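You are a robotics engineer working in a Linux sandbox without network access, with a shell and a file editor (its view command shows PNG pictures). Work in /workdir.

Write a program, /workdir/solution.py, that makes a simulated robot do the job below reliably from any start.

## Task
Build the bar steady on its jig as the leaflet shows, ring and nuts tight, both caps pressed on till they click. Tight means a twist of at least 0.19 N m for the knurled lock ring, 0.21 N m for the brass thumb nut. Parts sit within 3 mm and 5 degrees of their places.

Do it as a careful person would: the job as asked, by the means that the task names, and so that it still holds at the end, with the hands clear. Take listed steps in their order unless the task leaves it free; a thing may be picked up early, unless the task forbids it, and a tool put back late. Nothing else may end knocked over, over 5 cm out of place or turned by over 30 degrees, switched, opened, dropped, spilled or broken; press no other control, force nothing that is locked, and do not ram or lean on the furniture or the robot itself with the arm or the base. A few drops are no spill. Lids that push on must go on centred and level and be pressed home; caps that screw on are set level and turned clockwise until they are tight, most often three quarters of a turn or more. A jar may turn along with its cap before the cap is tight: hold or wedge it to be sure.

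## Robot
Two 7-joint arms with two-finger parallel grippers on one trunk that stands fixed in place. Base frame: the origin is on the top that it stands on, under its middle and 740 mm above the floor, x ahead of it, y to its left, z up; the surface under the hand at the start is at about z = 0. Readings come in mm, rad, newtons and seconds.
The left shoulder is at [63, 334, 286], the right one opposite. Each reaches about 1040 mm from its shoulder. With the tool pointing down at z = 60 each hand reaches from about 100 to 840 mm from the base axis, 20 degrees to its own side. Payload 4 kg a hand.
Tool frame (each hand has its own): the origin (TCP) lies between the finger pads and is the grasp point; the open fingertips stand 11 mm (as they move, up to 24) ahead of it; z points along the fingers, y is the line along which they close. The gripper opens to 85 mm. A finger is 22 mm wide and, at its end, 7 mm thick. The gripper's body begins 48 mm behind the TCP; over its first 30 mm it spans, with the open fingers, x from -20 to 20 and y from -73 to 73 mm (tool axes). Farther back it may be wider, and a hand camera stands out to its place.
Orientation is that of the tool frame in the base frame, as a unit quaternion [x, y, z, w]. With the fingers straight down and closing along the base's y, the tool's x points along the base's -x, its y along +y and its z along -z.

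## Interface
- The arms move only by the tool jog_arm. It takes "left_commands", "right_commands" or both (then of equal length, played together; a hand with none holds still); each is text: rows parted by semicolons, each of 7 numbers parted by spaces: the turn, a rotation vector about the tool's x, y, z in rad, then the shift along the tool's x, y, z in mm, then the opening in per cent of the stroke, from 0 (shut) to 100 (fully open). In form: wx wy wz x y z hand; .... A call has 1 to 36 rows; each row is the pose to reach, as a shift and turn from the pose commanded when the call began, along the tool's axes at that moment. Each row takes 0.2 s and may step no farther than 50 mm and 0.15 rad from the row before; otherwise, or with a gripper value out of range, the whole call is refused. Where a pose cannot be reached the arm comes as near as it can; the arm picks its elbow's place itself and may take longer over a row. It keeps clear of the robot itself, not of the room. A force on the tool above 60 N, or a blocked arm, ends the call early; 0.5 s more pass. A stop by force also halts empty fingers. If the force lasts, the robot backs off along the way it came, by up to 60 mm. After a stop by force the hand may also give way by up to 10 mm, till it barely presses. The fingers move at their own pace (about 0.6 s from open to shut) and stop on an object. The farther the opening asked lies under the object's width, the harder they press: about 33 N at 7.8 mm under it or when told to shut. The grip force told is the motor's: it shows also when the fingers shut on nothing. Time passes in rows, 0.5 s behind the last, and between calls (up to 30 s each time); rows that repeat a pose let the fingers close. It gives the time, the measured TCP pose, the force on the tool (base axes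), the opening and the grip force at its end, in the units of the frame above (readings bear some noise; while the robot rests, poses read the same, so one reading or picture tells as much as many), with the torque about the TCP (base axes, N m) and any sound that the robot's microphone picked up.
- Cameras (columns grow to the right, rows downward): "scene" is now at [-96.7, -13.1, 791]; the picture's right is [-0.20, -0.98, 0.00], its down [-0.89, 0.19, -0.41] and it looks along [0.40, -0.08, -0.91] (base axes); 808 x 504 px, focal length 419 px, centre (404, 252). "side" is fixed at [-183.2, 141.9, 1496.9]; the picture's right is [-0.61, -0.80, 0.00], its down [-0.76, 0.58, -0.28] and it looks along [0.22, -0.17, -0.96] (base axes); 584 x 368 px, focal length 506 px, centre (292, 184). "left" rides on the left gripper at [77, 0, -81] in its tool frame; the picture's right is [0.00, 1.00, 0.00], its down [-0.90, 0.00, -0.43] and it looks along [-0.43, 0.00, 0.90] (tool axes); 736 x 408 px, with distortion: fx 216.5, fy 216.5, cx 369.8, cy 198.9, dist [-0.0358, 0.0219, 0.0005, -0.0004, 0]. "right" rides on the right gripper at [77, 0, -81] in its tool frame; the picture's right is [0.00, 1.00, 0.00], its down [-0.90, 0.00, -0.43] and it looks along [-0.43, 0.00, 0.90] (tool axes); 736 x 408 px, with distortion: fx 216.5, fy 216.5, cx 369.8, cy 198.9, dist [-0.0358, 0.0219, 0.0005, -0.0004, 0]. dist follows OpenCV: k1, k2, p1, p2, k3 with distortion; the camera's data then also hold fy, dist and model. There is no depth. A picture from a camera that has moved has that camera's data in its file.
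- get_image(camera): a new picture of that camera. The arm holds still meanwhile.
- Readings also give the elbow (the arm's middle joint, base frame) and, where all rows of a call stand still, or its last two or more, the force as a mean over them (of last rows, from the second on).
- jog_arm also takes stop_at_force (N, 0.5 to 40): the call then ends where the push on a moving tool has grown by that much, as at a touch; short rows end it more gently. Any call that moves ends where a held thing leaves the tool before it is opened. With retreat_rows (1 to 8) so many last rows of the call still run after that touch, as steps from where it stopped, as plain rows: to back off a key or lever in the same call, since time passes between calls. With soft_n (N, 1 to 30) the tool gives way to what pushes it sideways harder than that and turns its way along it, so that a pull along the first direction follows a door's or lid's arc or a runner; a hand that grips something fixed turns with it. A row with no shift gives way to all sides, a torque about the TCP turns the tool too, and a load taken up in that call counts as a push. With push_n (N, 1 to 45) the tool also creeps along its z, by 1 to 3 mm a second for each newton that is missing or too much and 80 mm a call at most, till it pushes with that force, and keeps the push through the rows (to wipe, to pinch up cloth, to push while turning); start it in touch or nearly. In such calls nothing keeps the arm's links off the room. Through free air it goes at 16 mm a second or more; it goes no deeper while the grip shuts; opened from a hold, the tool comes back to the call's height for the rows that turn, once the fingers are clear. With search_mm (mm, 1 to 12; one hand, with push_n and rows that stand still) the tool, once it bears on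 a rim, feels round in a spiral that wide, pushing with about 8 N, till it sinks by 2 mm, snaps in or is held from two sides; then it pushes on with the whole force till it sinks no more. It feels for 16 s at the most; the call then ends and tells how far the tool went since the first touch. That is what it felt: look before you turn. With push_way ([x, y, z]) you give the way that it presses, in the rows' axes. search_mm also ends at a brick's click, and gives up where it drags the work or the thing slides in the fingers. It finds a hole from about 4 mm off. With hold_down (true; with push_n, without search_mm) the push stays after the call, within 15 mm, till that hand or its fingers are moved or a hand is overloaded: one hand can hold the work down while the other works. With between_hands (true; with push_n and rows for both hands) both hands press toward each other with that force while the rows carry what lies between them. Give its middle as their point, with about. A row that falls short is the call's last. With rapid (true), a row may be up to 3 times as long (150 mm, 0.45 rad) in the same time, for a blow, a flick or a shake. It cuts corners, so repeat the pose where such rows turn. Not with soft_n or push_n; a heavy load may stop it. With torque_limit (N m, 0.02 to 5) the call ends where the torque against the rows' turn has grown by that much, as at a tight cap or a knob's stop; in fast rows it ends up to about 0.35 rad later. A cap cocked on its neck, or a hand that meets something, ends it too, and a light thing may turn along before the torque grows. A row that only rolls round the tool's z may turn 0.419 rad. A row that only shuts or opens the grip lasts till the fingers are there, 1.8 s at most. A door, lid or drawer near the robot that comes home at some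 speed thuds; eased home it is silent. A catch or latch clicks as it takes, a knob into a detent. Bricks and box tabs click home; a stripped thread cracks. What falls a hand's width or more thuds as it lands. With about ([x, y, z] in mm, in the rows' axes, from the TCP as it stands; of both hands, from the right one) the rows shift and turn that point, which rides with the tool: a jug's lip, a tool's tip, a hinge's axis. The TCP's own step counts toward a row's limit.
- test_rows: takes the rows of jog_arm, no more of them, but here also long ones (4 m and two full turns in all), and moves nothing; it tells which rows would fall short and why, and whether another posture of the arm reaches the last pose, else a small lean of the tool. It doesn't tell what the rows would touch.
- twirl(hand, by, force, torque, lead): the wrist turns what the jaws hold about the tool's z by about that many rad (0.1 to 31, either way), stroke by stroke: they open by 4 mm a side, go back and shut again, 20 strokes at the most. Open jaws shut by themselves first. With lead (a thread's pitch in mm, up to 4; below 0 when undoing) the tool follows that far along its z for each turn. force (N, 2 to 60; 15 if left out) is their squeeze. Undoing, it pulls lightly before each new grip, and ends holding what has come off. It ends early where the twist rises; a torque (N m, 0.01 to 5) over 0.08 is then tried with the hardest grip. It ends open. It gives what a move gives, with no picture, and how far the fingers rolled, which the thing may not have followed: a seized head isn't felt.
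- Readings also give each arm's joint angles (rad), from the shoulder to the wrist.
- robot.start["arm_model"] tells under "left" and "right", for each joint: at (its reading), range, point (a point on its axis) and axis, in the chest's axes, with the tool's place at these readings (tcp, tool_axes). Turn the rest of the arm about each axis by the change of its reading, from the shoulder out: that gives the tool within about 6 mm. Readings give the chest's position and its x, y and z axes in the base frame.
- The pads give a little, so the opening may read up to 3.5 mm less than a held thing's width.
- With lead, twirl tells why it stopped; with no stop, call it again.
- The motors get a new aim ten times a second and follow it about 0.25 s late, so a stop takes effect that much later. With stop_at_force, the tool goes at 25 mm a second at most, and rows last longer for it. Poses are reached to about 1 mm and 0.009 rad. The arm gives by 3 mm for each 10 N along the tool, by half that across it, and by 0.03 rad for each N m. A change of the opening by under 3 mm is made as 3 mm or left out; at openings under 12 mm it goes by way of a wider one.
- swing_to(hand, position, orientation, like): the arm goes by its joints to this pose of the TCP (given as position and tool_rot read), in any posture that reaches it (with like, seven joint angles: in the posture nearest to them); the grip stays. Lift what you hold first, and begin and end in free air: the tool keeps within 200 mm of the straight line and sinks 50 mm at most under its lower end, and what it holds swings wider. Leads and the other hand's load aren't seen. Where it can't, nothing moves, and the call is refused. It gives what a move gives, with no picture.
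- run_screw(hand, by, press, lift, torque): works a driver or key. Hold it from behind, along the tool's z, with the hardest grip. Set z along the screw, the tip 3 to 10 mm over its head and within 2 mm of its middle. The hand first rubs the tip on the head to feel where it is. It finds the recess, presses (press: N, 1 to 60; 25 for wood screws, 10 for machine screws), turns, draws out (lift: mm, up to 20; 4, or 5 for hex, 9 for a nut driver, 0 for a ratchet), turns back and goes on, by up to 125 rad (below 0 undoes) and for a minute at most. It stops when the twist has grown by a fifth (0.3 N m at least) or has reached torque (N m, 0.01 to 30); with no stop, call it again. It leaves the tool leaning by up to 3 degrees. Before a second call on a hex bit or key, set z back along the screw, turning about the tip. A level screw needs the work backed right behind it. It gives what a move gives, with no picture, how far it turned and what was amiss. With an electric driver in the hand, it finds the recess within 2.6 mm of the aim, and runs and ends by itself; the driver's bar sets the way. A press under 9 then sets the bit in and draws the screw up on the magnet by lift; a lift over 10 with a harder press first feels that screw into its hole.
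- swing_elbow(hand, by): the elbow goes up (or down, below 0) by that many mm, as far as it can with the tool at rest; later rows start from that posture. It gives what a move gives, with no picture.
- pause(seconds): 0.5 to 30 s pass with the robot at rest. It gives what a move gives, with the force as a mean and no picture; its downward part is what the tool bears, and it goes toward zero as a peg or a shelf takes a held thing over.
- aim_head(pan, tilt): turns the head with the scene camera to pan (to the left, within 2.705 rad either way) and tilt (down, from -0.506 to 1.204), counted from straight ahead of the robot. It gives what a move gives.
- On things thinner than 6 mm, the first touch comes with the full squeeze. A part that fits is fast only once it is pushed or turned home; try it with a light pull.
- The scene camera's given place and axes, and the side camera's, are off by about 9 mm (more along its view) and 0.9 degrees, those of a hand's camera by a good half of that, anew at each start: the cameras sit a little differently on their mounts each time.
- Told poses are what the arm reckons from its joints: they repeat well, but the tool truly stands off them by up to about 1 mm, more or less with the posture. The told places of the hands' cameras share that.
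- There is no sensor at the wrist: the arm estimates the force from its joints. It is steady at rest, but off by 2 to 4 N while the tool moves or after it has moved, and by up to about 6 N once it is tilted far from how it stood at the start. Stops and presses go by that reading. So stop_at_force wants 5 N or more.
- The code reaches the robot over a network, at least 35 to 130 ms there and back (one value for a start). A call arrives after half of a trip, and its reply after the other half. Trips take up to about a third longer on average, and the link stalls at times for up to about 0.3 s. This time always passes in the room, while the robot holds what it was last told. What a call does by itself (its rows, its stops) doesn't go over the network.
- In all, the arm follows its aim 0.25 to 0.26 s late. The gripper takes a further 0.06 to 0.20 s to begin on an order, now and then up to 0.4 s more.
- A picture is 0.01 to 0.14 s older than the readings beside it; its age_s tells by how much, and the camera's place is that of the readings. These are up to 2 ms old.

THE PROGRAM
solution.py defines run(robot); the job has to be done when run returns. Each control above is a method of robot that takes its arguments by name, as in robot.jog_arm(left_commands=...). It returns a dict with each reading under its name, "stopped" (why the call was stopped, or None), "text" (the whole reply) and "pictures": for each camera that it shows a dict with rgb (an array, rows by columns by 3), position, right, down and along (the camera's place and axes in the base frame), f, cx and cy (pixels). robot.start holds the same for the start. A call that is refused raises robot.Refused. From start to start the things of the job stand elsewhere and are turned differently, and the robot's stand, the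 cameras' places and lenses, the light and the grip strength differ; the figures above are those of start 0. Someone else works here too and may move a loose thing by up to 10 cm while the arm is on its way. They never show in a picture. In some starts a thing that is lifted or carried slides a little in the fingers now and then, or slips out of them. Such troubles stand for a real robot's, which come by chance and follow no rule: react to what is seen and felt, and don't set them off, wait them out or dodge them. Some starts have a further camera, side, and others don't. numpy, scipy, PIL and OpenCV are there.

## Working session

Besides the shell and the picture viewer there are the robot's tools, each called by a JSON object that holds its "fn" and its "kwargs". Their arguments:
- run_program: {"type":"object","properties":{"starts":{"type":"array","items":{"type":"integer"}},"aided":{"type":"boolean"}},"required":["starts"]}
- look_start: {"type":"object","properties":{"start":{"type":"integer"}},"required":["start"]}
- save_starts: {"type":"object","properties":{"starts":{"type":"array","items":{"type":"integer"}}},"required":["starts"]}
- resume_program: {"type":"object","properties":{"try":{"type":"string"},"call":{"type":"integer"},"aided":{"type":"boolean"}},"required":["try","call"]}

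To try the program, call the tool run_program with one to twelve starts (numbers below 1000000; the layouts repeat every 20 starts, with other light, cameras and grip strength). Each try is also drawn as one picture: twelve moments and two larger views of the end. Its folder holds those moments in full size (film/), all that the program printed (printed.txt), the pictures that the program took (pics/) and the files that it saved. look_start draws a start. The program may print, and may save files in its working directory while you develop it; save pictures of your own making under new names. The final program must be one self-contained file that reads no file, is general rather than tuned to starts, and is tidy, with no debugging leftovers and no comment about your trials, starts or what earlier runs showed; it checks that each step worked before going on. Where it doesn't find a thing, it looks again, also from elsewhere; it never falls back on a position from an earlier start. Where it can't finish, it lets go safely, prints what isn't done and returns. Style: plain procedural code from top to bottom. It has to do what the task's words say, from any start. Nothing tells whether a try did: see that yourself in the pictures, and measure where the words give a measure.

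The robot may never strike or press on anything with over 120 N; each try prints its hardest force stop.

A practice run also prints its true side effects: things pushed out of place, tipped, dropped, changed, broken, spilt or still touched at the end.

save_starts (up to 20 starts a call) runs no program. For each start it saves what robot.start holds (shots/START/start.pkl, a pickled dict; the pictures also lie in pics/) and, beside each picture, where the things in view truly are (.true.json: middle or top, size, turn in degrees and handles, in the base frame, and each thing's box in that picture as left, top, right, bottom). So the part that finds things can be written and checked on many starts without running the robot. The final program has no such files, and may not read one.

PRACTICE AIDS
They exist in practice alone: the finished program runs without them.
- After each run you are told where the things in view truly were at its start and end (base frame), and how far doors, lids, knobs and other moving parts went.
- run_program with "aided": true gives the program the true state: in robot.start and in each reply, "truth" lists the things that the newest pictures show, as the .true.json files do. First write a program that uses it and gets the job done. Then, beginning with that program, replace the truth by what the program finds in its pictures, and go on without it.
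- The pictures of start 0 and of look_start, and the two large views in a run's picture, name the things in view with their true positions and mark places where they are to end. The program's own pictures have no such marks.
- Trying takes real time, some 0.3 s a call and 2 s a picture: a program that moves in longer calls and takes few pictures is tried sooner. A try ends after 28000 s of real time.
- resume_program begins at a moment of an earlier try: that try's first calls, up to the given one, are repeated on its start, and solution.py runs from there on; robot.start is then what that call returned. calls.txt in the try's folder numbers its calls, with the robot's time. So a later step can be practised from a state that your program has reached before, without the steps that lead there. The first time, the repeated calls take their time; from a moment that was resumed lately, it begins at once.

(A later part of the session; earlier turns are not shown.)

```bash
cd /workdir; wc -l src/*.py; ls runs | tail -30
```

```text
   94 src/p0_head.py
  287 src/p1_cam.py
  264 src/p2_arm.py
  395 src/p3_parts.py
  265 src/p5_look.py
  257 src/p6_fetch.py
  246 src/p7_fit.py
   56 src/p8_run.py
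 1864 total
020_start4
020_start5
020_start6
020_start7
020_start8
020_start9
021_start10
021_start6
021_start7
022_start0
022_start10
022_start11
022_start12
022_start13
022_start18
022_start4
022_start6
023_start12
024_start20
024_start21
024_start22
024_start23
024_start24
024_start25
024_start26
024_start27
024_start28
024_start29
024_start30
024_start31
```

```bash
cd /workdir; cat src/p0_head.py src/p1_cam.py src/p2_arm.py
```

```text
"""Builds the bar steady on its jig. Lengths are in mm, headings in degrees, joint angles in rad."""
from contextlib import suppress
from types import SimpleNamespace

import cv2
import numpy as np
from scipy import ndimage
from scipy.optimize import least_squares
from scipy.spatial.transform import Rotation

HANDS = ("left", "right")
UP = np.array([0.0, 0.0, 1.0])
PATIENCE = 14
REST_HIGH = 15.0
BACK, LIFT, PLAY = 90.0, 55.0, 22.0
TILTS, TILT_RANGE = (0, 15, 30, 45, -15, -30, -42), (-42, 52)
STROKE, UPPER_ARM, FOREARM, WRIST = 85.3, 420.8, 314.4, 309.5
JOINT_MARGINS = np.array([[0.05, 0.05, 0.05, 0.3, 0.05, 0.05, 0.12], [0.05, 0.05, 0.05, 0.06, 0.05, 0.05, 0.12]])

# The jig in its own frame: the origin is under the post, x leads away from the red triangle.
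PLATE_X, PLATE_Y, PLATE_TOP = (-116.5, 95.7), (-118.5, 118.5), 12.0
ARM_HEADINGS, HOUSING_TOP = (0, 120, 240), 62.0
STUD, PILLAR, NIPPLE = np.array([70.0, 0.0, 0.0]), np.array([70.0, 81.0, 0.0]), np.array([-50.0, 0.0, 0.0])
BENCH_X, BENCH_Y, BESIDE_HIGH = (-380.0, 420.0), (-620.0, 620.0), 300.0
LEAFLET_HALF, LEAFLET_HIGH, LEAFLET_DEEP, LEAFLET_LEAN = 210.0, 265.0, 193.0, np.radians(27.0)

job = SimpleNamespace()


class Trouble(Exception):
    """Something that did not work out, and how much of the patience with a step it uses up."""

    def __init__(self, message, weight=1):
        super().__init__(message)
        self.weight = weight


# ---------------------------------------------------------------- frames

def about_z(degrees):
    """Rotation matrices about the vertical, for one angle or an array of them."""
    angle = np.radians(degrees)
    c, s, zero = np.cos(angle), np.sin(angle), np.zeros(np.shape(angle))
    return np.stack([c, -s, zero, s, c, zero, zero, zero, zero + 1], -1).reshape(np.shape(angle) + (3, 3))


def about(vector):
    return Rotation.from_rotvec(vector).as_matrix()


def pointing_down(heading, tilt=0.0):
    """Tool axes with the camera toward `heading` and the fingertips leaning toward it by `tilt`."""
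    return about_z(heading) @ about(np.multiply.outer(np.radians(tilt), [0, -1, 0])) @ np.diag([1.0, -1.0, -1.0])


def heading_of(axes):
    return np.degrees(np.arctan2(axes[..., 0, 1], -axes[..., 1, 1]))


def wrapped(degrees, period=360.0):
    return (degrees + period / 2) % period - period / 2


def from_frame(pose, points):
    """Points given in the frame of a pose (x, y, z, heading), in the frame around it."""
    return np.asarray(points, float) @ about_z(pose[3]).T + pose[:3]


def into_frame(pose, points):
    return (np.asarray(points, float) - pose[:3]) @ about_z(pose[3])


def on_pose(pose, inner):
    """The pose `inner`, given in the frame of `pose`, in the frame around it."""
    return np.array([*from_frame(pose, inner[:3]), pose[3] + inner[3]])


def grid(*ranges):
    return np.stack(np.meshgrid(*ranges, indexing="ij"), -1).reshape(-1, len(ranges)).astype(float)


def ring_points(radius, z, count=12, x=0.0, y=0.0):
    angle = np.linspace(0, 2 * np.pi, count, endpoint=False)
    return np.column_stack([x + radius * np.cos(angle), y + radius * np.sin(angle), np.full(count, float(z))])


def with_radius(places, radius):
    return np.concatenate([places, np.full(np.shape(places)[:-1] + (1,), float(radius))], -1)


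def three_times(points):
    return np.vstack([np.atleast_2d(points) @ about_z(heading).T for heading in ARM_HEADINGS])


# ---------------------------------------------------------------- pictures

def view_of(picture, fix=None):
    """A picture with its camera; `fix` corrects the camera's turn, place and focal length."""
    axes = Rotation.from_matrix(np.column_stack([picture["right"], picture["down"], picture["along"]])).as_matrix()
    view = SimpleNamespace(rgb=np.asarray(picture["rgb"], np.float32), told_axes=axes, told_f=picture["f"],
                           told_place=np.array(picture["position"], float), layers={},
                           centre=np.array([picture["cx"], picture["cy"]]) - 0.5, dist=picture.get("dist"))
    view.free = np.ones(view.rgb.shape[:2], bool)
    view.free[:2] = view.free[-2:] = view.free[:, :2] = view.free[:, -2:] = False
    return with_fix(view, np.zeros(7) if fix is None else fix)


def with_fix(view, fix):
    return SimpleNamespace(**{**vars(view), "axes": view.told_axes @ about(fix[:3]), "f": view.told_f * (1 + fix[6]),
                              "place": view.told_place + view.told_axes @ fix[3:6]})


def project(view, points):
    ray = (points - view.place) @ view.axes
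    flat = ray[..., :2] / np.maximum(ray[..., 2:], 1e-3)
    if view.dist is not None:
        k1, k2, p1, p2, k3 = view.dist
        x, y = np.clip(flat[..., 0], -3, 3), np.clip(flat[..., 1], -3, 3)
        r2 = x * x + y * y
        gain = 1 + r2 * (k1 + r2 * (k2 + r2 * k3))
        flat = np.stack([x * gain + 2 * p1 * x * y + p2 * (r2 + 2 * x * x),
                         y * gain + p1 * (r2 + 2 * y * y) + 2 * p2 * x * y], -1)
    return flat * view.f + view.centre


def pixels_of(view, points):
    """Row and column indices of points; those outside the picture land on its masked border."""
    pixel = np.clip(project(view, points) + 0.5, 0, np.array(view.free.shape[::-1]) - 1).astype(int)
    return pixel[..., 1], pixel[..., 0]


def outside_of(view, clouds):
    """The pixels that lie outside the outline of each cloud of points."""
    free = view.free.astype(np.uint8)
    for cloud in clouds:
        ahead = cloud[(cloud - view.place) @ view.axes[:, 2] > 5]
        if len(ahead) > 2:
            cv2.fillConvexPoly(free, cv2.convexHull(np.round(project(view, ahead)).astype(np.int32)), 0)
    return free.astype(bool)


def without(view, clouds):
    return SimpleNamespace(**{**vars(view), "free": outside_of(view, clouds)})


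def as_clouds(balls):
    ways = grid([-1, 0, 1], [-1, 0, 1], [-1, 0, 1])
    return balls[:, None, :3] + balls[:, None, 3:] * ways / np.maximum(np.linalg.norm(ways, axis=1, keepdims=True), 1)


def ramp(value, low, high):
    return np.clip((value - low) / (high - low), 0, 1)


def add_plain_layers(view):
    """Layers that need no white balance: what is green, and dark dots on a light ground."""
    red, green, blue = np.moveaxis(view.rgb + 4, 2, 0)
    light = (red + green + blue) / 3
    view.layers["green"] = ramp(1 - (red + blue) / 2 / green, 0.05, 0.13)
    view.layers["not green"] = 1 - view.layers["green"]
    dots = ramp(1 - light / cv2.morphologyEx(light, cv2.MORPH_CLOSE, np.ones((21, 21))), 0.1, 0.5)
    view.layers["dot"] = cv2.dilate(dots, np.ones((3, 3)))
    view.layers["blank"] = (1 - dots) * view.layers["not green"]


def add_colour_layers(view, bench, plate):
    """Layers for the parts' colours, balanced on the colour that the bench has in this picture.

    Over the open bench, glare counts as paint or metal. The pixels of the bare `plate` tell how light it is.
    """
    red, green, blue = np.moveaxis((view.rgb + 3) / (bench + 3) * np.float32([0.81, 1, 0.855]), 2, 0)
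    layers, white = view.layers, ramp(green, 1.6, 1.9)
    glare = ramp(view.rgb[..., 1] / min(1.9 * bench[1], 228), 0.85, 1) * view.open
    neutral = ramp(np.maximum(red, blue) / green, 1.3, 1.15) * ramp(blue / red, 0.7, 0.85)
    greenish = ramp(np.maximum(red, blue) / green, 0.98, 0.91)
    layers["white"], layers["dark"] = white, ramp(green, 0.85, 0.6)
    layers["red"] = ramp(red / green, 1.2, 1.45) * ramp(red, 0.35, 0.55)
    layers["blue"] = ramp(blue / green, 1.1, 1.35)
    layers["paint"] = np.maximum(layers["blue"], 0.9 * glare)
    layers["yellow"] = ramp(blue / green, 0.6, 0.48) * (1 - layers["red"])
    golden = ramp(blue / red, 0.9, 0.76) * (1 - layers["red"])
    layers["bronze"] = np.maximum(golden * ramp(green, 0.45, 0.7), glare)
    layers["brass"] = np.max([golden * ramp(green, 0.55, 0.8), white, glare], 0)
    layers["glint"] = 0.6 + 0.4 * cv2.dilate(layers["brass"], np.ones((5, 5)))
    layers["black"] = neutral * layers["dark"] * np.maximum(1 - greenish, layers["dot"])
    steel = neutral * ramp(green, 0.4, 0.6) * (1 - greenish)
    layers["grey"] = steel * np.where(plate, ramp(green / np.median(green[plate]), 0.85, 0.7), 1) if plate.any() else steel
    layers["steel"] = np.where(view.open, steel, 0.2)
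    layers["bench"] = greenish * (1 - 0.5 * layers["black"]) * (1 - glare)
    for name in ("bench", "red", "blue", "dot"):
        layers["not " + name] = 1 - layers[name]
    layers["bench"][~view.open] = 0.75
    layers["brass"][~view.open] *= 0.8


def likeness(view, stencil, poses):
    """For each pose, how well the picture shows each (layer, points) of the stencil: the geometric mean."""
    score, live = np.ones(len(poses)), np.arange(len(poses))
    for layer, points in stencil:
        pixel = pixels_of(view, points @ np.swapaxes(about_z(poses[live, 3]), 1, 2) + poses[live, None, :3])
        seen = view.free[pixel]
        score[live] *= (view.layers[layer][pixel] * seen).sum(1) / np.maximum(seen.sum(1), 0.6 * len(points))
        live = np.flatnonzero(score > 0.02)
    return np.where(score > 0.02, score, 0) ** (1 / len(stencil))


def best_pose(view, stencil, poses, step, turn_step):
    """The best of some coarse poses, polished on finer grids, and its likeness."""
    scores = likeness(view, stencil, poses)
    for _ in range(2):
        step, turn_step = step / 2.5, turn_step / 2.5
        around = grid(np.arange(-2, 3) * step, np.arange(-2, 3) * step, [0], np.unique(np.arange(-2, 3) * turn_step))
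        poses = (poses[np.argsort(-scores)[:4], None] + around).reshape(-1, 4)
        scores = likeness(view, stencil, poses)
    return poses[scores.argmax()], scores.max()


# ---------------------------------------------------------------- fitting outlines to edges
# An outline has one row for each edge point: x, y, the outward normal, and the height at which
# the edge shows when it faces away from the camera and toward it (nan: it does not show).

def arc(radius, z_far, z_near, x=0.0, y=0.0, first=0.0, last=360.0):
    count = int(np.clip(radius * np.radians(last - first) / 2.5, 12 * (last - first) / 360, 48))
    angle = np.radians(first + (np.arange(count) + 0.5) * (last - first) / count)
    c, s = np.cos(angle), np.sin(angle)
    return np.column_stack([x + radius * c, y + radius * s, c, s, np.full(count, z_far), np.full(count, z_near)])


def side(start, end, z_far, z_near, count):
    """A straight edge, with the outside on its right."""
    start, way = np.array(start, float), np.subtract(end, start)
    normal = np.array([way[1], -way[0]]) / np.linalg.norm(way)
    along = (np.arange(count)[:, None] + 0.5) / count
    return np.column_stack([start + along * way, np.tile([*normal, z_far, z_near], (count, 1))])


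def turned(outline, heading):
    flat = about_z(heading)[:2, :2].T
    return np.column_stack([outline[:, :2] @ flat, outline[:, 2:4] @ flat, outline[:, 4:]])


def find_edges(view, outline, turn, shift, reach):
    """For the visible points of an outline: the point, the edge's normal and place in the picture, its strength."""
    eye = (view.place - shift) @ turn
    facing = ((eye[:2] - outline[:, :2]) * outline[:, 2:4]).sum(1) > 0
    points = np.column_stack([outline[:, :2], np.where(facing, outline[:, 5], outline[:, 4])])
    tangents = np.column_stack([-outline[:, 3], outline[:, 2], np.zeros(len(outline))])
    shown = np.isfinite(points[:, 2])
    shown[shown] = view.free[pixels_of(view, points[shown] @ turn.T + shift)]
    points, tangents = points[shown], tangents[shown]
    if not len(points):
        return points, points[:, :2], points[:, :2], points[:, 0]
    pixel = project(view, points @ turn.T + shift)
    along = project(view, (points + 0.1 * tangents) @ turn.T + shift) - pixel
    normals = along[:, ::-1] * [-1, 1] / np.linalg.norm(along, axis=1, keepdims=True)
    steps = np.arange(-reach - 1.5, reach + 1.6, 0.25)
    spots = (pixel[:, None] + steps[:, None] * normals[:, None]).astype(np.float32)
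    profile = cv2.remap(view.rgb, spots[..., 0], spots[..., 1], cv2.INTER_CUBIC, borderMode=cv2.BORDER_REPLICATE)
    slope = 4 * np.linalg.norm(ndimage.gaussian_filter1d(profile, 2.0, axis=1, order=1), axis=2)[:, 5:-5]
    steps = steps[6:-6]
    before, here, after = slope[:, :-2], slope[:, 1:-1], slope[:, 2:]
    peaks = np.sqrt(here) * ((here >= before) & (here > after)) * (1 - 0.5 * (steps / reach) ** 2)
    pick = np.arange(len(points)), peaks.argmax(1)
    offset = steps[pick[1]] + 0.125 * (before - after)[pick] / np.minimum((before - 2 * here + after)[pick], -1e-6)
    return points, normals, pixel + offset[:, None] * normals, here[pick] * (peaks[pick] > 0)


def fit_outline(outline, placings, guess, spread, reaches):
    """Adjusts values so that the outline lies on the edges. `placings(values)` lists (view, turn, shift).

    Returns the values and the share of the visible outline that an edge bears out.
    """
    guess, spread = np.array(guess, float), np.array(spread, float)
    values, share = guess.copy(), 0.0
    for reach in reaches:
        edges = [find_edges(view, outline, turn, shift, reach) for view, turn, shift in placings(values)]
        sure = ramp(np.concatenate([edge[3] for edge in edges]), 4, 14)
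        if len(sure) < 8:
            return values, 0.0

        def misfit(trial):
            return np.concatenate([((project(view, points @ turn.T + shift) - found) * normals).sum(1)
                                   for (view, turn, shift), (points, normals, found, _) in zip(placings(trial), edges)])

        miss = misfit(values)
        slopes = np.column_stack([(misfit(values + step) - miss) * 1e3 for step in np.diag(spread) * 1e-3])
        change = np.zeros(len(values))
        for _ in range(6):
            weight = sure / (1 + ((miss + slopes @ change) / (0.1 + 0.2 * reach)) ** 2)
            change = -np.linalg.solve(slopes.T @ (weight[:, None] * slopes) + np.eye(len(values)),
                                      slopes.T @ (weight * miss) + (values - guess) / spread)
        values = values + change * spread
        share = np.mean((np.abs(miss + slopes @ change) < 0.8) * (sure > 0))
    return values, share


def fit_pose(view, outline, pose, spread=(10, 10, 1e-3, 5), reaches=(5, 3, 2, 1.5)):
    return fit_outline(outline, lambda trial: [(view, about_z(trial[3]), trial[:3])], pose, spread, reaches)


def sharpest(view, outline, turn, shifts):
    """Of some places for an outline, the one where it lies on the strongest edges."""
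    points, normals, _, _ = find_edges(view, outline, turn, shifts.mean(0), 1)
    if not len(points):
        return shifts.mean(0)
    pixels = project(view, points @ turn.T + shifts[:, None])
    ahead, behind = (cv2.remap(view.rgb, *np.float32(np.moveaxis(pixels + way, 2, 0)), cv2.INTER_LINEAR)
                     for way in (0.8 * normals, -0.8 * normals))
    return shifts[np.sqrt(np.linalg.norm(ahead - behind, axis=2)).sum(1).argmax()]


# ---------------------------------------------------------------- the jig and the leaflet

SCREWS = grid([-105.8, 84.8], [-107.8, 107.8], [PLATE_TOP])
< truncated lines 315-347 >
...ide), ("dot", dots)], poses, 4, 2)
    return fit_pose(view, jig_outline(), pose, (10, 10, 8, 3))[0], score


def fit_camera(views, poses, known=None):
    """The fix of a camera that makes its views of the jig agree, the jig's pose unless known, and the fit's share."""
    def placings(values):
        return [(with_fix(view, values[:7]), about_z(values[10]), values[7:10]) for view in views]

    def misfit(values):
        misses = [project(fixed, SCREWS @ turn.T + shift) - project(view, from_frame(pose, SCREWS))
                  for (fixed, turn, shift), view, pose in zip(placings(values), views, poses)]
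        return np.concatenate([np.ravel(misses), (values - guess) / spread])

    guess = np.array([*np.zeros(7), *(np.mean(poses, 0) * [1, 1, 0, 1] if known is None else known)])
    spread = np.array([0.012, 0.012, 0.012, 6, 6, 6, 0.004, *([20, 20, 0.2, 3] if known is None else [0.1] * 4)])
    values = least_squares(misfit, guess, x_scale=spread).x
    values, share = fit_outline(jig_outline(), placings, values, spread, (3, 2, 1.5, 1.5))
    return values[:7], values[7:], share


def find_leaflet(view, jig):
    """The pose of the middle of the leaflet's foot in the jig's frame, and how well it fits."""
    def on_face(y, z):
        return np.column_stack([grid(y, z)[:, 1] * np.tan(LEAFLET_LEAN), grid(y, z)])

    paper = [on_face(np.linspace(-200, 200, 11), [8]), on_face([-203, 203], [8, 25, 45, 70])]
    bench = [grid([-8], np.linspace(-200, 200, 11), [0]), on_face([-217, 217], [4, 15, 30, 45])]
    stencil = [("not green", points) for points in paper] + [("green", points) for points in bench]
    poses = grid(np.arange(100, 340, 8), np.arange(-300, 301, 10), [0], np.arange(-30, 31, 3))
    poses = np.column_stack([from_frame(jig, poses[:, :3]), poses[:, 3] + jig[3]])
    pose, score = best_pose(view, stencil, poses, 8, 3)
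    return np.array([*into_frame(jig, pose[:3])[:2], 0.0, pose[3] - jig[3]]), score


# ---------------------------------------------------------------- what takes up room
# Bodies are sets of balls, one row each: x, y, z, radius.

def chain(start, end, radius, count):
    return with_radius(np.moveaxis(np.linspace(np.asarray(start, float), np.asarray(end, float), count), 0, -2), radius)


def balls_at(pose, balls):
    return np.column_stack([from_frame(pose, balls[:, :3]), balls[:, 3]])


MAST = np.vstack([[0, 0, 0, 54], chain((0, 0, 40), (0, 0, 90), 30, 3), chain((60, 0, 97), (-82, 0, 97), 28, 9),
                  chain((0, 0, 100), (-150, 0, 700), 28, 24), chain((-130, -60, 790), (-130, 60, 790), 95, 3)])


def fingertip(width):
    """How far the fingertips stand ahead of the tool's origin at an opening."""
    return np.sqrt(57.15 ** 2 - (width / 2 - 5.5) ** 2) - 32.75


def hand_balls(width):
    tip, half = fingertip(width), width / 2
    finger = np.array([(5, half + 3, tip - 6, 7), (-5, half + 3, tip - 6, 7), (0, half + 5, tip - 26, 13),
                       (0, 0.6 * half + 22, tip - 52, 17), (0, 0.46 * half + 34, -62, 20), (60, 25, -160, 28)])
    body = [(0, 0, -70, 28), (0, 0, -105, 45), (83, 0, -93, 24), (52, 0, -95, 22), (-50, 0, -98, 24),
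            (0, 0, -160, 48), (0, 0, -215, 46), (0, 0, -262, 46)]
    return np.vstack([finger, finger * [1, -1, 1, 1], body])


def forward(hand, joints):
    """For rows of joint angles: a point on each joint's axis, these axes, and the tool's place and axes."""
    arm = job.arms[hand]
    turn, shift, points, axes = np.eye(3), np.zeros((len(joints), 3)), [], []
    for k in range(7):
        points.append(turn @ arm.points[k] + shift)
        axes.append(turn @ arm.axes[k] + 0 * shift)
        turn = about(axes[k] * (joints[:, k:k + 1] - arm.at[k])) @ turn
        shift = points[k] - turn @ arm.points[k]
    return np.stack(points, 1), np.stack(axes, 1), turn @ arm.tcp + shift, turn @ arm.tool_axes


def inverse(hand, places, tool_axes):
    """Elbow-up joint angles for rows of tool poses, and which of them are within reach."""
    arm = job.arms[hand]
    wrist = places - WRIST * tool_axes[:, :, 2] - [*arm.points[0, :2], arm.points[1, 2]]
    span = np.clip(np.linalg.norm(wrist, axis=1), 150, UPPER_ARM + FOREARM - 2)
    bearing = np.degrees(np.arctan2(wrist[:, 1], wrist[:, 0]))
    joints = np.zeros((len(places), 7))
    joints[:, 0] = arm.axes[0, 2] * np.radians(bearing)
    joints[:, 1] = (np.arctan2(np.hypot(wrist[:, 0], wrist[:, 1]), wrist[:, 2])
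                    - np.arccos((UPPER_ARM ** 2 + span ** 2 - FOREARM ** 2) / (2 * UPPER_ARM * span)))
    joints[:, 3] = np.arccos((span ** 2 - UPPER_ARM ** 2 - FOREARM ** 2) / (2 * UPPER_ARM * FOREARM))
    joints[:, 5] = np.maximum(np.pi - joints[:, 1] - joints[:, 3], 0.6)
    joints[:, 6] = arm.axes[0, 2] * np.radians(wrapped(heading_of(tool_axes) - bearing))
    for _ in range(12):
        points, axes, place, turn = forward(hand, joints)
        miss = np.hstack([(places - place) / 300, Rotation.from_matrix(tool_axes @ np.swapaxes(turn, 1, 2)).as_rotvec()])
        slopes = np.concatenate([np.cross(axes, place[:, None] - points) / 300, axes], 2)
        slopes[:, 2] = 0
        step = np.linalg.solve(slopes @ np.swapaxes(slopes, 1, 2) + 1e-3 * np.eye(7), slopes @ miss[:, :, None])[..., 0]
        joints = wrapped(joints + np.clip(step, -0.5, 0.5), 2 * np.pi)
    within = (joints > arm.range[:, 0] + JOINT_MARGINS[0]) & (joints < arm.range[:, 1] - JOINT_MARGINS[1])
    return joints, within.all(1) & (np.abs(miss).max(1) < 0.005)


def arm_balls(hand, joints, tool_balls):
    """For rows of joint angles: the balls of the base and the upper arm, of the forearm, and of the hand."""
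    points, _, place, axes = forward(hand, joints)
    shoulder, elbow, wrist = points[:, 1], points[:, 3], points[:, 5]
    column = job.arms[hand].points[0] * [1, 1, 0] + 0 * shoulder
    upper = [chain(column, column + 240 * UP, 50, 7), chain(shoulder, elbow, 58, 9)]
    on_tool = tool_balls[:, :3] @ np.swapaxes(axes, 1, 2) + place[:, None]
    return (np.concatenate(upper, 1), chain(elbow, wrist, 56, 7),
            np.concatenate([on_tool, np.tile(tool_balls[:, 3:], (len(joints), 1, 1))], 2))


def arm_now(hand):
    return np.concatenate(arm_balls(hand, joints_now(hand)[None], hand_balls(width_now(hand))), 1)[0]


def room_gap(balls):
    """How far balls are from the jig's plate, the leaflet, the wall and what stands beside the bench."""
    x, y, z = np.moveaxis(into_frame(job.jig, balls[..., :3]), -1, 0)
    over = [np.maximum(PLATE_X[0] - x, x - PLATE_X[1]), np.abs(y) - PLATE_Y[1], z - PLATE_TOP]
    plate = np.linalg.norm(np.maximum(over, 0), axis=0)
    beside = np.maximum(BENCH_Y[1] - np.abs(y), z - BESIDE_HIGH)
    wall = BENCH_X[1] - x
    x, y, z = np.moveaxis(into_frame(job.leaflet, np.stack([x, y, z], -1)), -1, 0)
    over = [z * np.sin(LEAFLET_LEAN) - x * np.cos(LEAFLET_LEAN), x - LEAFLET_DEEP, np.abs(y) - LEAFLET_HALF, z - LEAFLET_HIGH]
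    leaflet = np.linalg.norm(np.maximum(over, 0), axis=0) - 8
    return np.min([plate, beside, wall - 10, leaflet], 0) - balls[..., 3]


def gap_between(balls, others):
    """For each row of balls, the least gap to a set of other balls, or to the same row of them."""
    apart = (balls[..., :3] ** 2).sum(-1)[..., None] + (others[..., :3] ** 2).sum(-1)[..., None, :]
    apart -= 2 * balls[..., :3] @ np.swapaxes(others[..., :3], -1, -2)
    return (np.sqrt(np.maximum(apart, 0)) - balls[..., 3:] - others[..., None, :, 3]).min((-1, -2))


def clearance(hand, joints, tool_balls, things):
    """For rows of joint angles, how far the arm and the balls on its tool stay from all else, the other arm being parked."""
    upper, fore, tool = arm_balls(hand, joints, tool_balls)
    moving = np.concatenate([upper[:, 11:], fore, tool], 1)
    robot = np.vstack([MAST, job.idle[other(hand)]])
    bulky = tool[:, tool_balls[:, 2] < -40]
    return np.min([gap_between(moving, robot) - 6, gap_between(tool, upper[:, :12]), gap_between(tool, things),
                   room_gap(moving).min(1), (bulky[..., 2] - bulky[..., 3]).min(1)], 0)


# ---------------------------------------------------------------- moving

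def other(hand):
    return HANDS[hand == "left"]


def joints_now(hand):
    return np.array(job.now[hand + "_joint angles"], float)


def place_now(hand):
    return np.array(job.now[hand + "_position"], float)


def axes_now(hand):
    return Rotation.from_quat(job.now[hand + "_tool_rot"]).as_matrix()


def width_now(hand):
    return float(np.clip(job.now[hand + "_width"], 0, STROKE))


def noted(reply):
    """Keeps a reply's readings and sounds."""
    job.now = reply
    job.sounds += str(reply.get("heard", ""))
    return reply


def rows_to(hand, place, axes, step, rest):
    """Rows that lead straight from the tool's present pose to another."""
    shift = axes_now(hand).T @ (place - place_now(hand))
    turn = Rotation.from_matrix(axes_now(hand).T @ axes).as_rotvec()
    count = int(np.clip(np.ceil(max(np.linalg.norm(shift) / step, np.linalg.norm(turn) / 0.14)), 1, 36 - rest))
    shares = np.minimum(np.arange(1, count + rest + 1) / count, 1)
    return [[*(share * turn), *(share * shift)] for share in shares]


def as_commands(hand, rows):
    opening = 100 * job.opening[hand] / STROKE
    return {hand + "_commands": ";".join(" ".join(f"{value:.4f}" for value in (*row, opening)) for row in rows)}


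def jog(hand, rows, **extras):
    return noted(job.robot.jog_arm(**as_commands(hand, rows), **extras))


def move(hand, place, axes, step=35, rest=0, **extras):
    return jog(hand, rows_to(hand, place, axes, step, rest), **extras)


def can_move(hand, place, axes):
    reply = job.robot.test_rows(**as_commands(hand, rows_to(hand, place, axes, 35, 0)))
    return "fall short" not in reply["text"]


def set_opening(hand, opening):
    job.opening[hand] = min(opening, STROKE)
    return jog(hand, [[0] * 6])


def round_base(hand, bearings, radius, height):
    return job.arms[hand].points[0] * [1, 1, 0] + radius * about_z(bearings)[:, :, 0] + height * UP


def by_ways(hand, ends):
    """Postures to pass through: first low ones near the direct way, then some above and behind both ends, and last
    any that are near the ends or round the arm's base."""
    between = np.linspace(*ends, 300)
    _, _, places, axes = forward(hand, between)
    aside = job.chance.normal(0, [70, 70, 0], (300, 3)) + job.chance.uniform(0, 110, (300, 1)) * UP
    low, low_ok = inverse(hand, places + aside, axes)
    low[:, 6] = between[:, 6]
    order = np.argsort(np.linalg.norm(aside * [0.4, 0.4, 1], axis=1))
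    places, axes = places[[0, -1]], axes[[0, -1]]
    offsets = [lift * UP - back * axes[:, :, 2] for lift, back in ((60, 0), (130, 0), (60, 80), (220, 0))]
    above, ok = inverse(hand, np.vstack([places + offset for offset in offsets]), np.tile(axes, (len(offsets), 1, 1)))
    bearings, radii, heights = job.chance.uniform([-170, 170, 200], [170, 480, 480], (300, 3)).T
    around = inverse(hand, round_base(hand, bearings, radii[:, None], heights[:, None]), pointing_down(bearings))[0]
    around[:, 6] = job.chance.normal(ends[:, 6].mean(), np.linspace(0.3, 3, 300))
    near = np.tile(ends, (150, 1)) + job.chance.normal(0, [0.4, 0.25, 0, 0.35, 0.4, 0.4, 0.5], (300, 7))
    limits = job.arms[hand].range.T + JOINT_MARGINS * [[1], [-1]]
    low = low[order[low_ok[order]]][::2 if job.held else 20]
    return np.vstack([low, above[ok], np.clip(np.stack([around, near], 1).reshape(-1, 7), *limits)])


def route(start, goal, postures, is_clear):
    """Postures that lead from start to goal: a tree grows from each toward the same postures until they meet."""
    trees = [[start]], [[goal]]
    for posture in [goal, *postures]:
        arrived = []
        for tree in trees:
            path = min(tree, key=lambda path: np.linalg.norm((path[-1] - posture) * [2, 2, 1, 2, 1, 1, 0.5]))
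            for share in (1, 0.5, 0.2):
                step = path[-1] + share * (posture - path[-1])
                if is_clear(path[-1], step):
                    tree.append(path + [step])
                    arrived += tree[-1:] * (share == 1)
                    break
        if len(arrived) == 2:
            way, short = arrived[0] + arrived[1][-2::-1], []
            while len(way) > 1:
                way = way[next(k for k in range(len(way) - 1, 0, -1) if k == 1 or is_clear(way[0], way[k])):]
                short.append(way[0])
            return short
    raise Trouble("there is no free way for the arm")


def loaded_balls(hand):
    """The balls of a hand and of what it holds, in the tool's frame."""
    load = [job.held.balls] if job.held and job.held.hand == hand else []
    return np.vstack([hand_balls(width_now(hand)), *load])


def with_room(hand, nearest, farthest, axes):
    """The first place on a line at which a hand and its load have room all round, or else the roomiest."""
    places = np.linspace(nearest, farthest, 6)
    joints, _ = inverse(hand, places, np.tile(axes, (6, 1, 1)))
    return places[np.minimum(clearance(hand, joints, loaded_balls(hand), things_balls()), 20).argmax()]


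def swing(hand, place, axes):
    """Takes the tool to a pose through free air, by way of other postures where something is in between."""
    tool_balls, things = loaded_balls(hand), things_balls()
    goal, refused = inverse(hand, place[None], axes[None])[0][0], []

    def is_clear(start, end):
        joints = np.linspace(start, end, int(np.abs(end - start).max() / 0.04) + 2)
        places = forward(hand, joints)[2]
        return (not any(np.abs(np.array([start, end]) - leg).max() < 0.1 for leg in refused)
                and np.linalg.norm(places - np.linspace(places[0], places[-1], len(places)), axis=1).max() < 170
                and places[:, 2].min() > max(min(places[0, 2], places[-1, 2]) - 25, lowest)
                and clearance(hand, joints, tool_balls, things).min() > margin)

    while len(refused) < 4:
        ends = np.array([joints_now(hand), goal])
        margin = min(25, clearance(hand, ends, tool_balls, things).min() - 3)
        lowest = min(150, place_now(hand)[2], place[2]) - 15
        postures = by_ways(hand, ends)
        way = route(*ends, postures[clearance(hand, postures, tool_balls, things) > margin + 5], is_clear)
        _, _, places, turns = forward(hand, np.array(way))
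        places[-1], turns[-1] = place, axes
        try:
            for joints, to_place, to_axes in zip(way, places, turns):
                reply = noted(job.robot.swing_to(hand=hand, position=to_place.tolist(), like=joints.tolist(),
                                                 orientation=Rotation.from_matrix(to_axes).as_quat().tolist()))
                if reply["stopped"]:
                    raise Trouble(f"the {hand} arm was stopped on its way: {reply['stopped']}")
            return
        except job.robot.Refused:
            refused.append([joints_now(hand), joints])
    raise Trouble(f"the {hand} arm does not take the way")
```

```bash
cd /workdir; sed -n 218,262p src/p1_cam.py
```

```text
# ---------------------------------------------------------------- the jig and the leaflet

SCREWS = grid([-105.8, 84.8], [-107.8, 107.8], [PLATE_TOP])
PINS = three_times([[48.0, 18.4, PLATE_TOP], [48.0, -18.4, PLATE_TOP]])
THICK_PINS = grid([25.0], [-43.3, 43.3], [PLATE_TOP])
JIG_BALLS = np.vstack([with_radius(PINS + 1.5 * UP, 4), with_radius(THICK_PINS + 2 * UP, 5), [0, 0, 24, 11],
                       with_radius(three_times(PILLAR + 14 * UP), 10), with_radius(three_times(PILLAR + 28 * UP), 4)])
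JIG_MARKS = {"red": np.array([[-73, 0, PLATE_TOP, 8]]), "bronze": with_radius(NIPPLE + [25 * UP, 33 * UP], 8),
             "black": np.vstack([JIG_BALLS, with_radius(SCREWS, 6)]) + [0, 0, 0, 2]}


def jig_outline():
    corners = [(PLATE_X[i], PLATE_Y[j]) for i, j in ((0, 0), (1, 0), (1, 1), (0, 1))]
    edges = [side(corners[k - 1], corners[k], PLATE_TOP, np.nan, 30) for k in range(4)]
    for places, radius, high in ((SCREWS, 5.7, 2.6), (PINS, 3.7, 5.8), (THICK_PINS, 4.7, 7.2),
                                 (three_times(PILLAR), 8.7, 9.6)):
        edges += [arc(radius, PLATE_TOP + high, PLATE_TOP, x, y) for x, y, _ in places]
    return np.vstack(edges)


def find_jig(view, near=None):
    """The jig's pose in a picture, looked for all over or near a pose, and how well it fits."""
    inside = np.vstack([grid([-105, 85], [-70, -25, 25, 55], [PLATE_TOP]), grid([-70, -30, 20, 50], [-107, 107], [PLATE_TOP])])
    outside = np.vstack([grid([-130, 109], [-90, -30, 30, 90], [5]), grid([-95, -40, 20, 75], [-132, 132], [5])])
    dots = np.vstack([SCREWS, PINS, THICK_PINS, three_times(PILLAR) + PLATE_TOP * UP]) + 3 * UP
    if near is None:
        poses = grid(np.arange(-100, 750, 12), np.arange(-700, 700, 12), [0], [0])
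        poses = poses[likeness(view, [("not green", ring_points(80, PLATE_TOP))], poses) > 0.8]
        poses = (poses[:, None] + grid([0], [0], [0], np.arange(-84, 90, 6))).reshape(-1, 4)
    else:
        poses = near + grid(np.arange(-36, 37, 12), np.arange(-36, 37, 12), [0], [-4, 0, 4])
    if not len(poses):
        return None, 0.0
    poses = poses[np.argsort(-likeness(view, [("blank", inside), ("green", outside)], poses))[:60]]
    poses = (poses[:, None] + grid([-4, 0, 4], [-4, 0, 4], [0], [-2, 0, 2])).reshape(-1, 4)
    pose, score = best_pose(view, [("blank", inside), ("green", outside), ("dot", dots)], poses, 4, 2)
    return fit_pose(view, jig_outline(), pose, (10, 10, 8, 3))[0], score


def fit_camera(views, poses, known=None):
    """The fix of a camera that makes its views of the jig agree, the jig's pose unless known, and the fit's share."""
    def placings(values):
        return [(with_fix(view, values[:7]), about_z(values[10]), values[7:10]) for view in views]

    def misfit(values):
```

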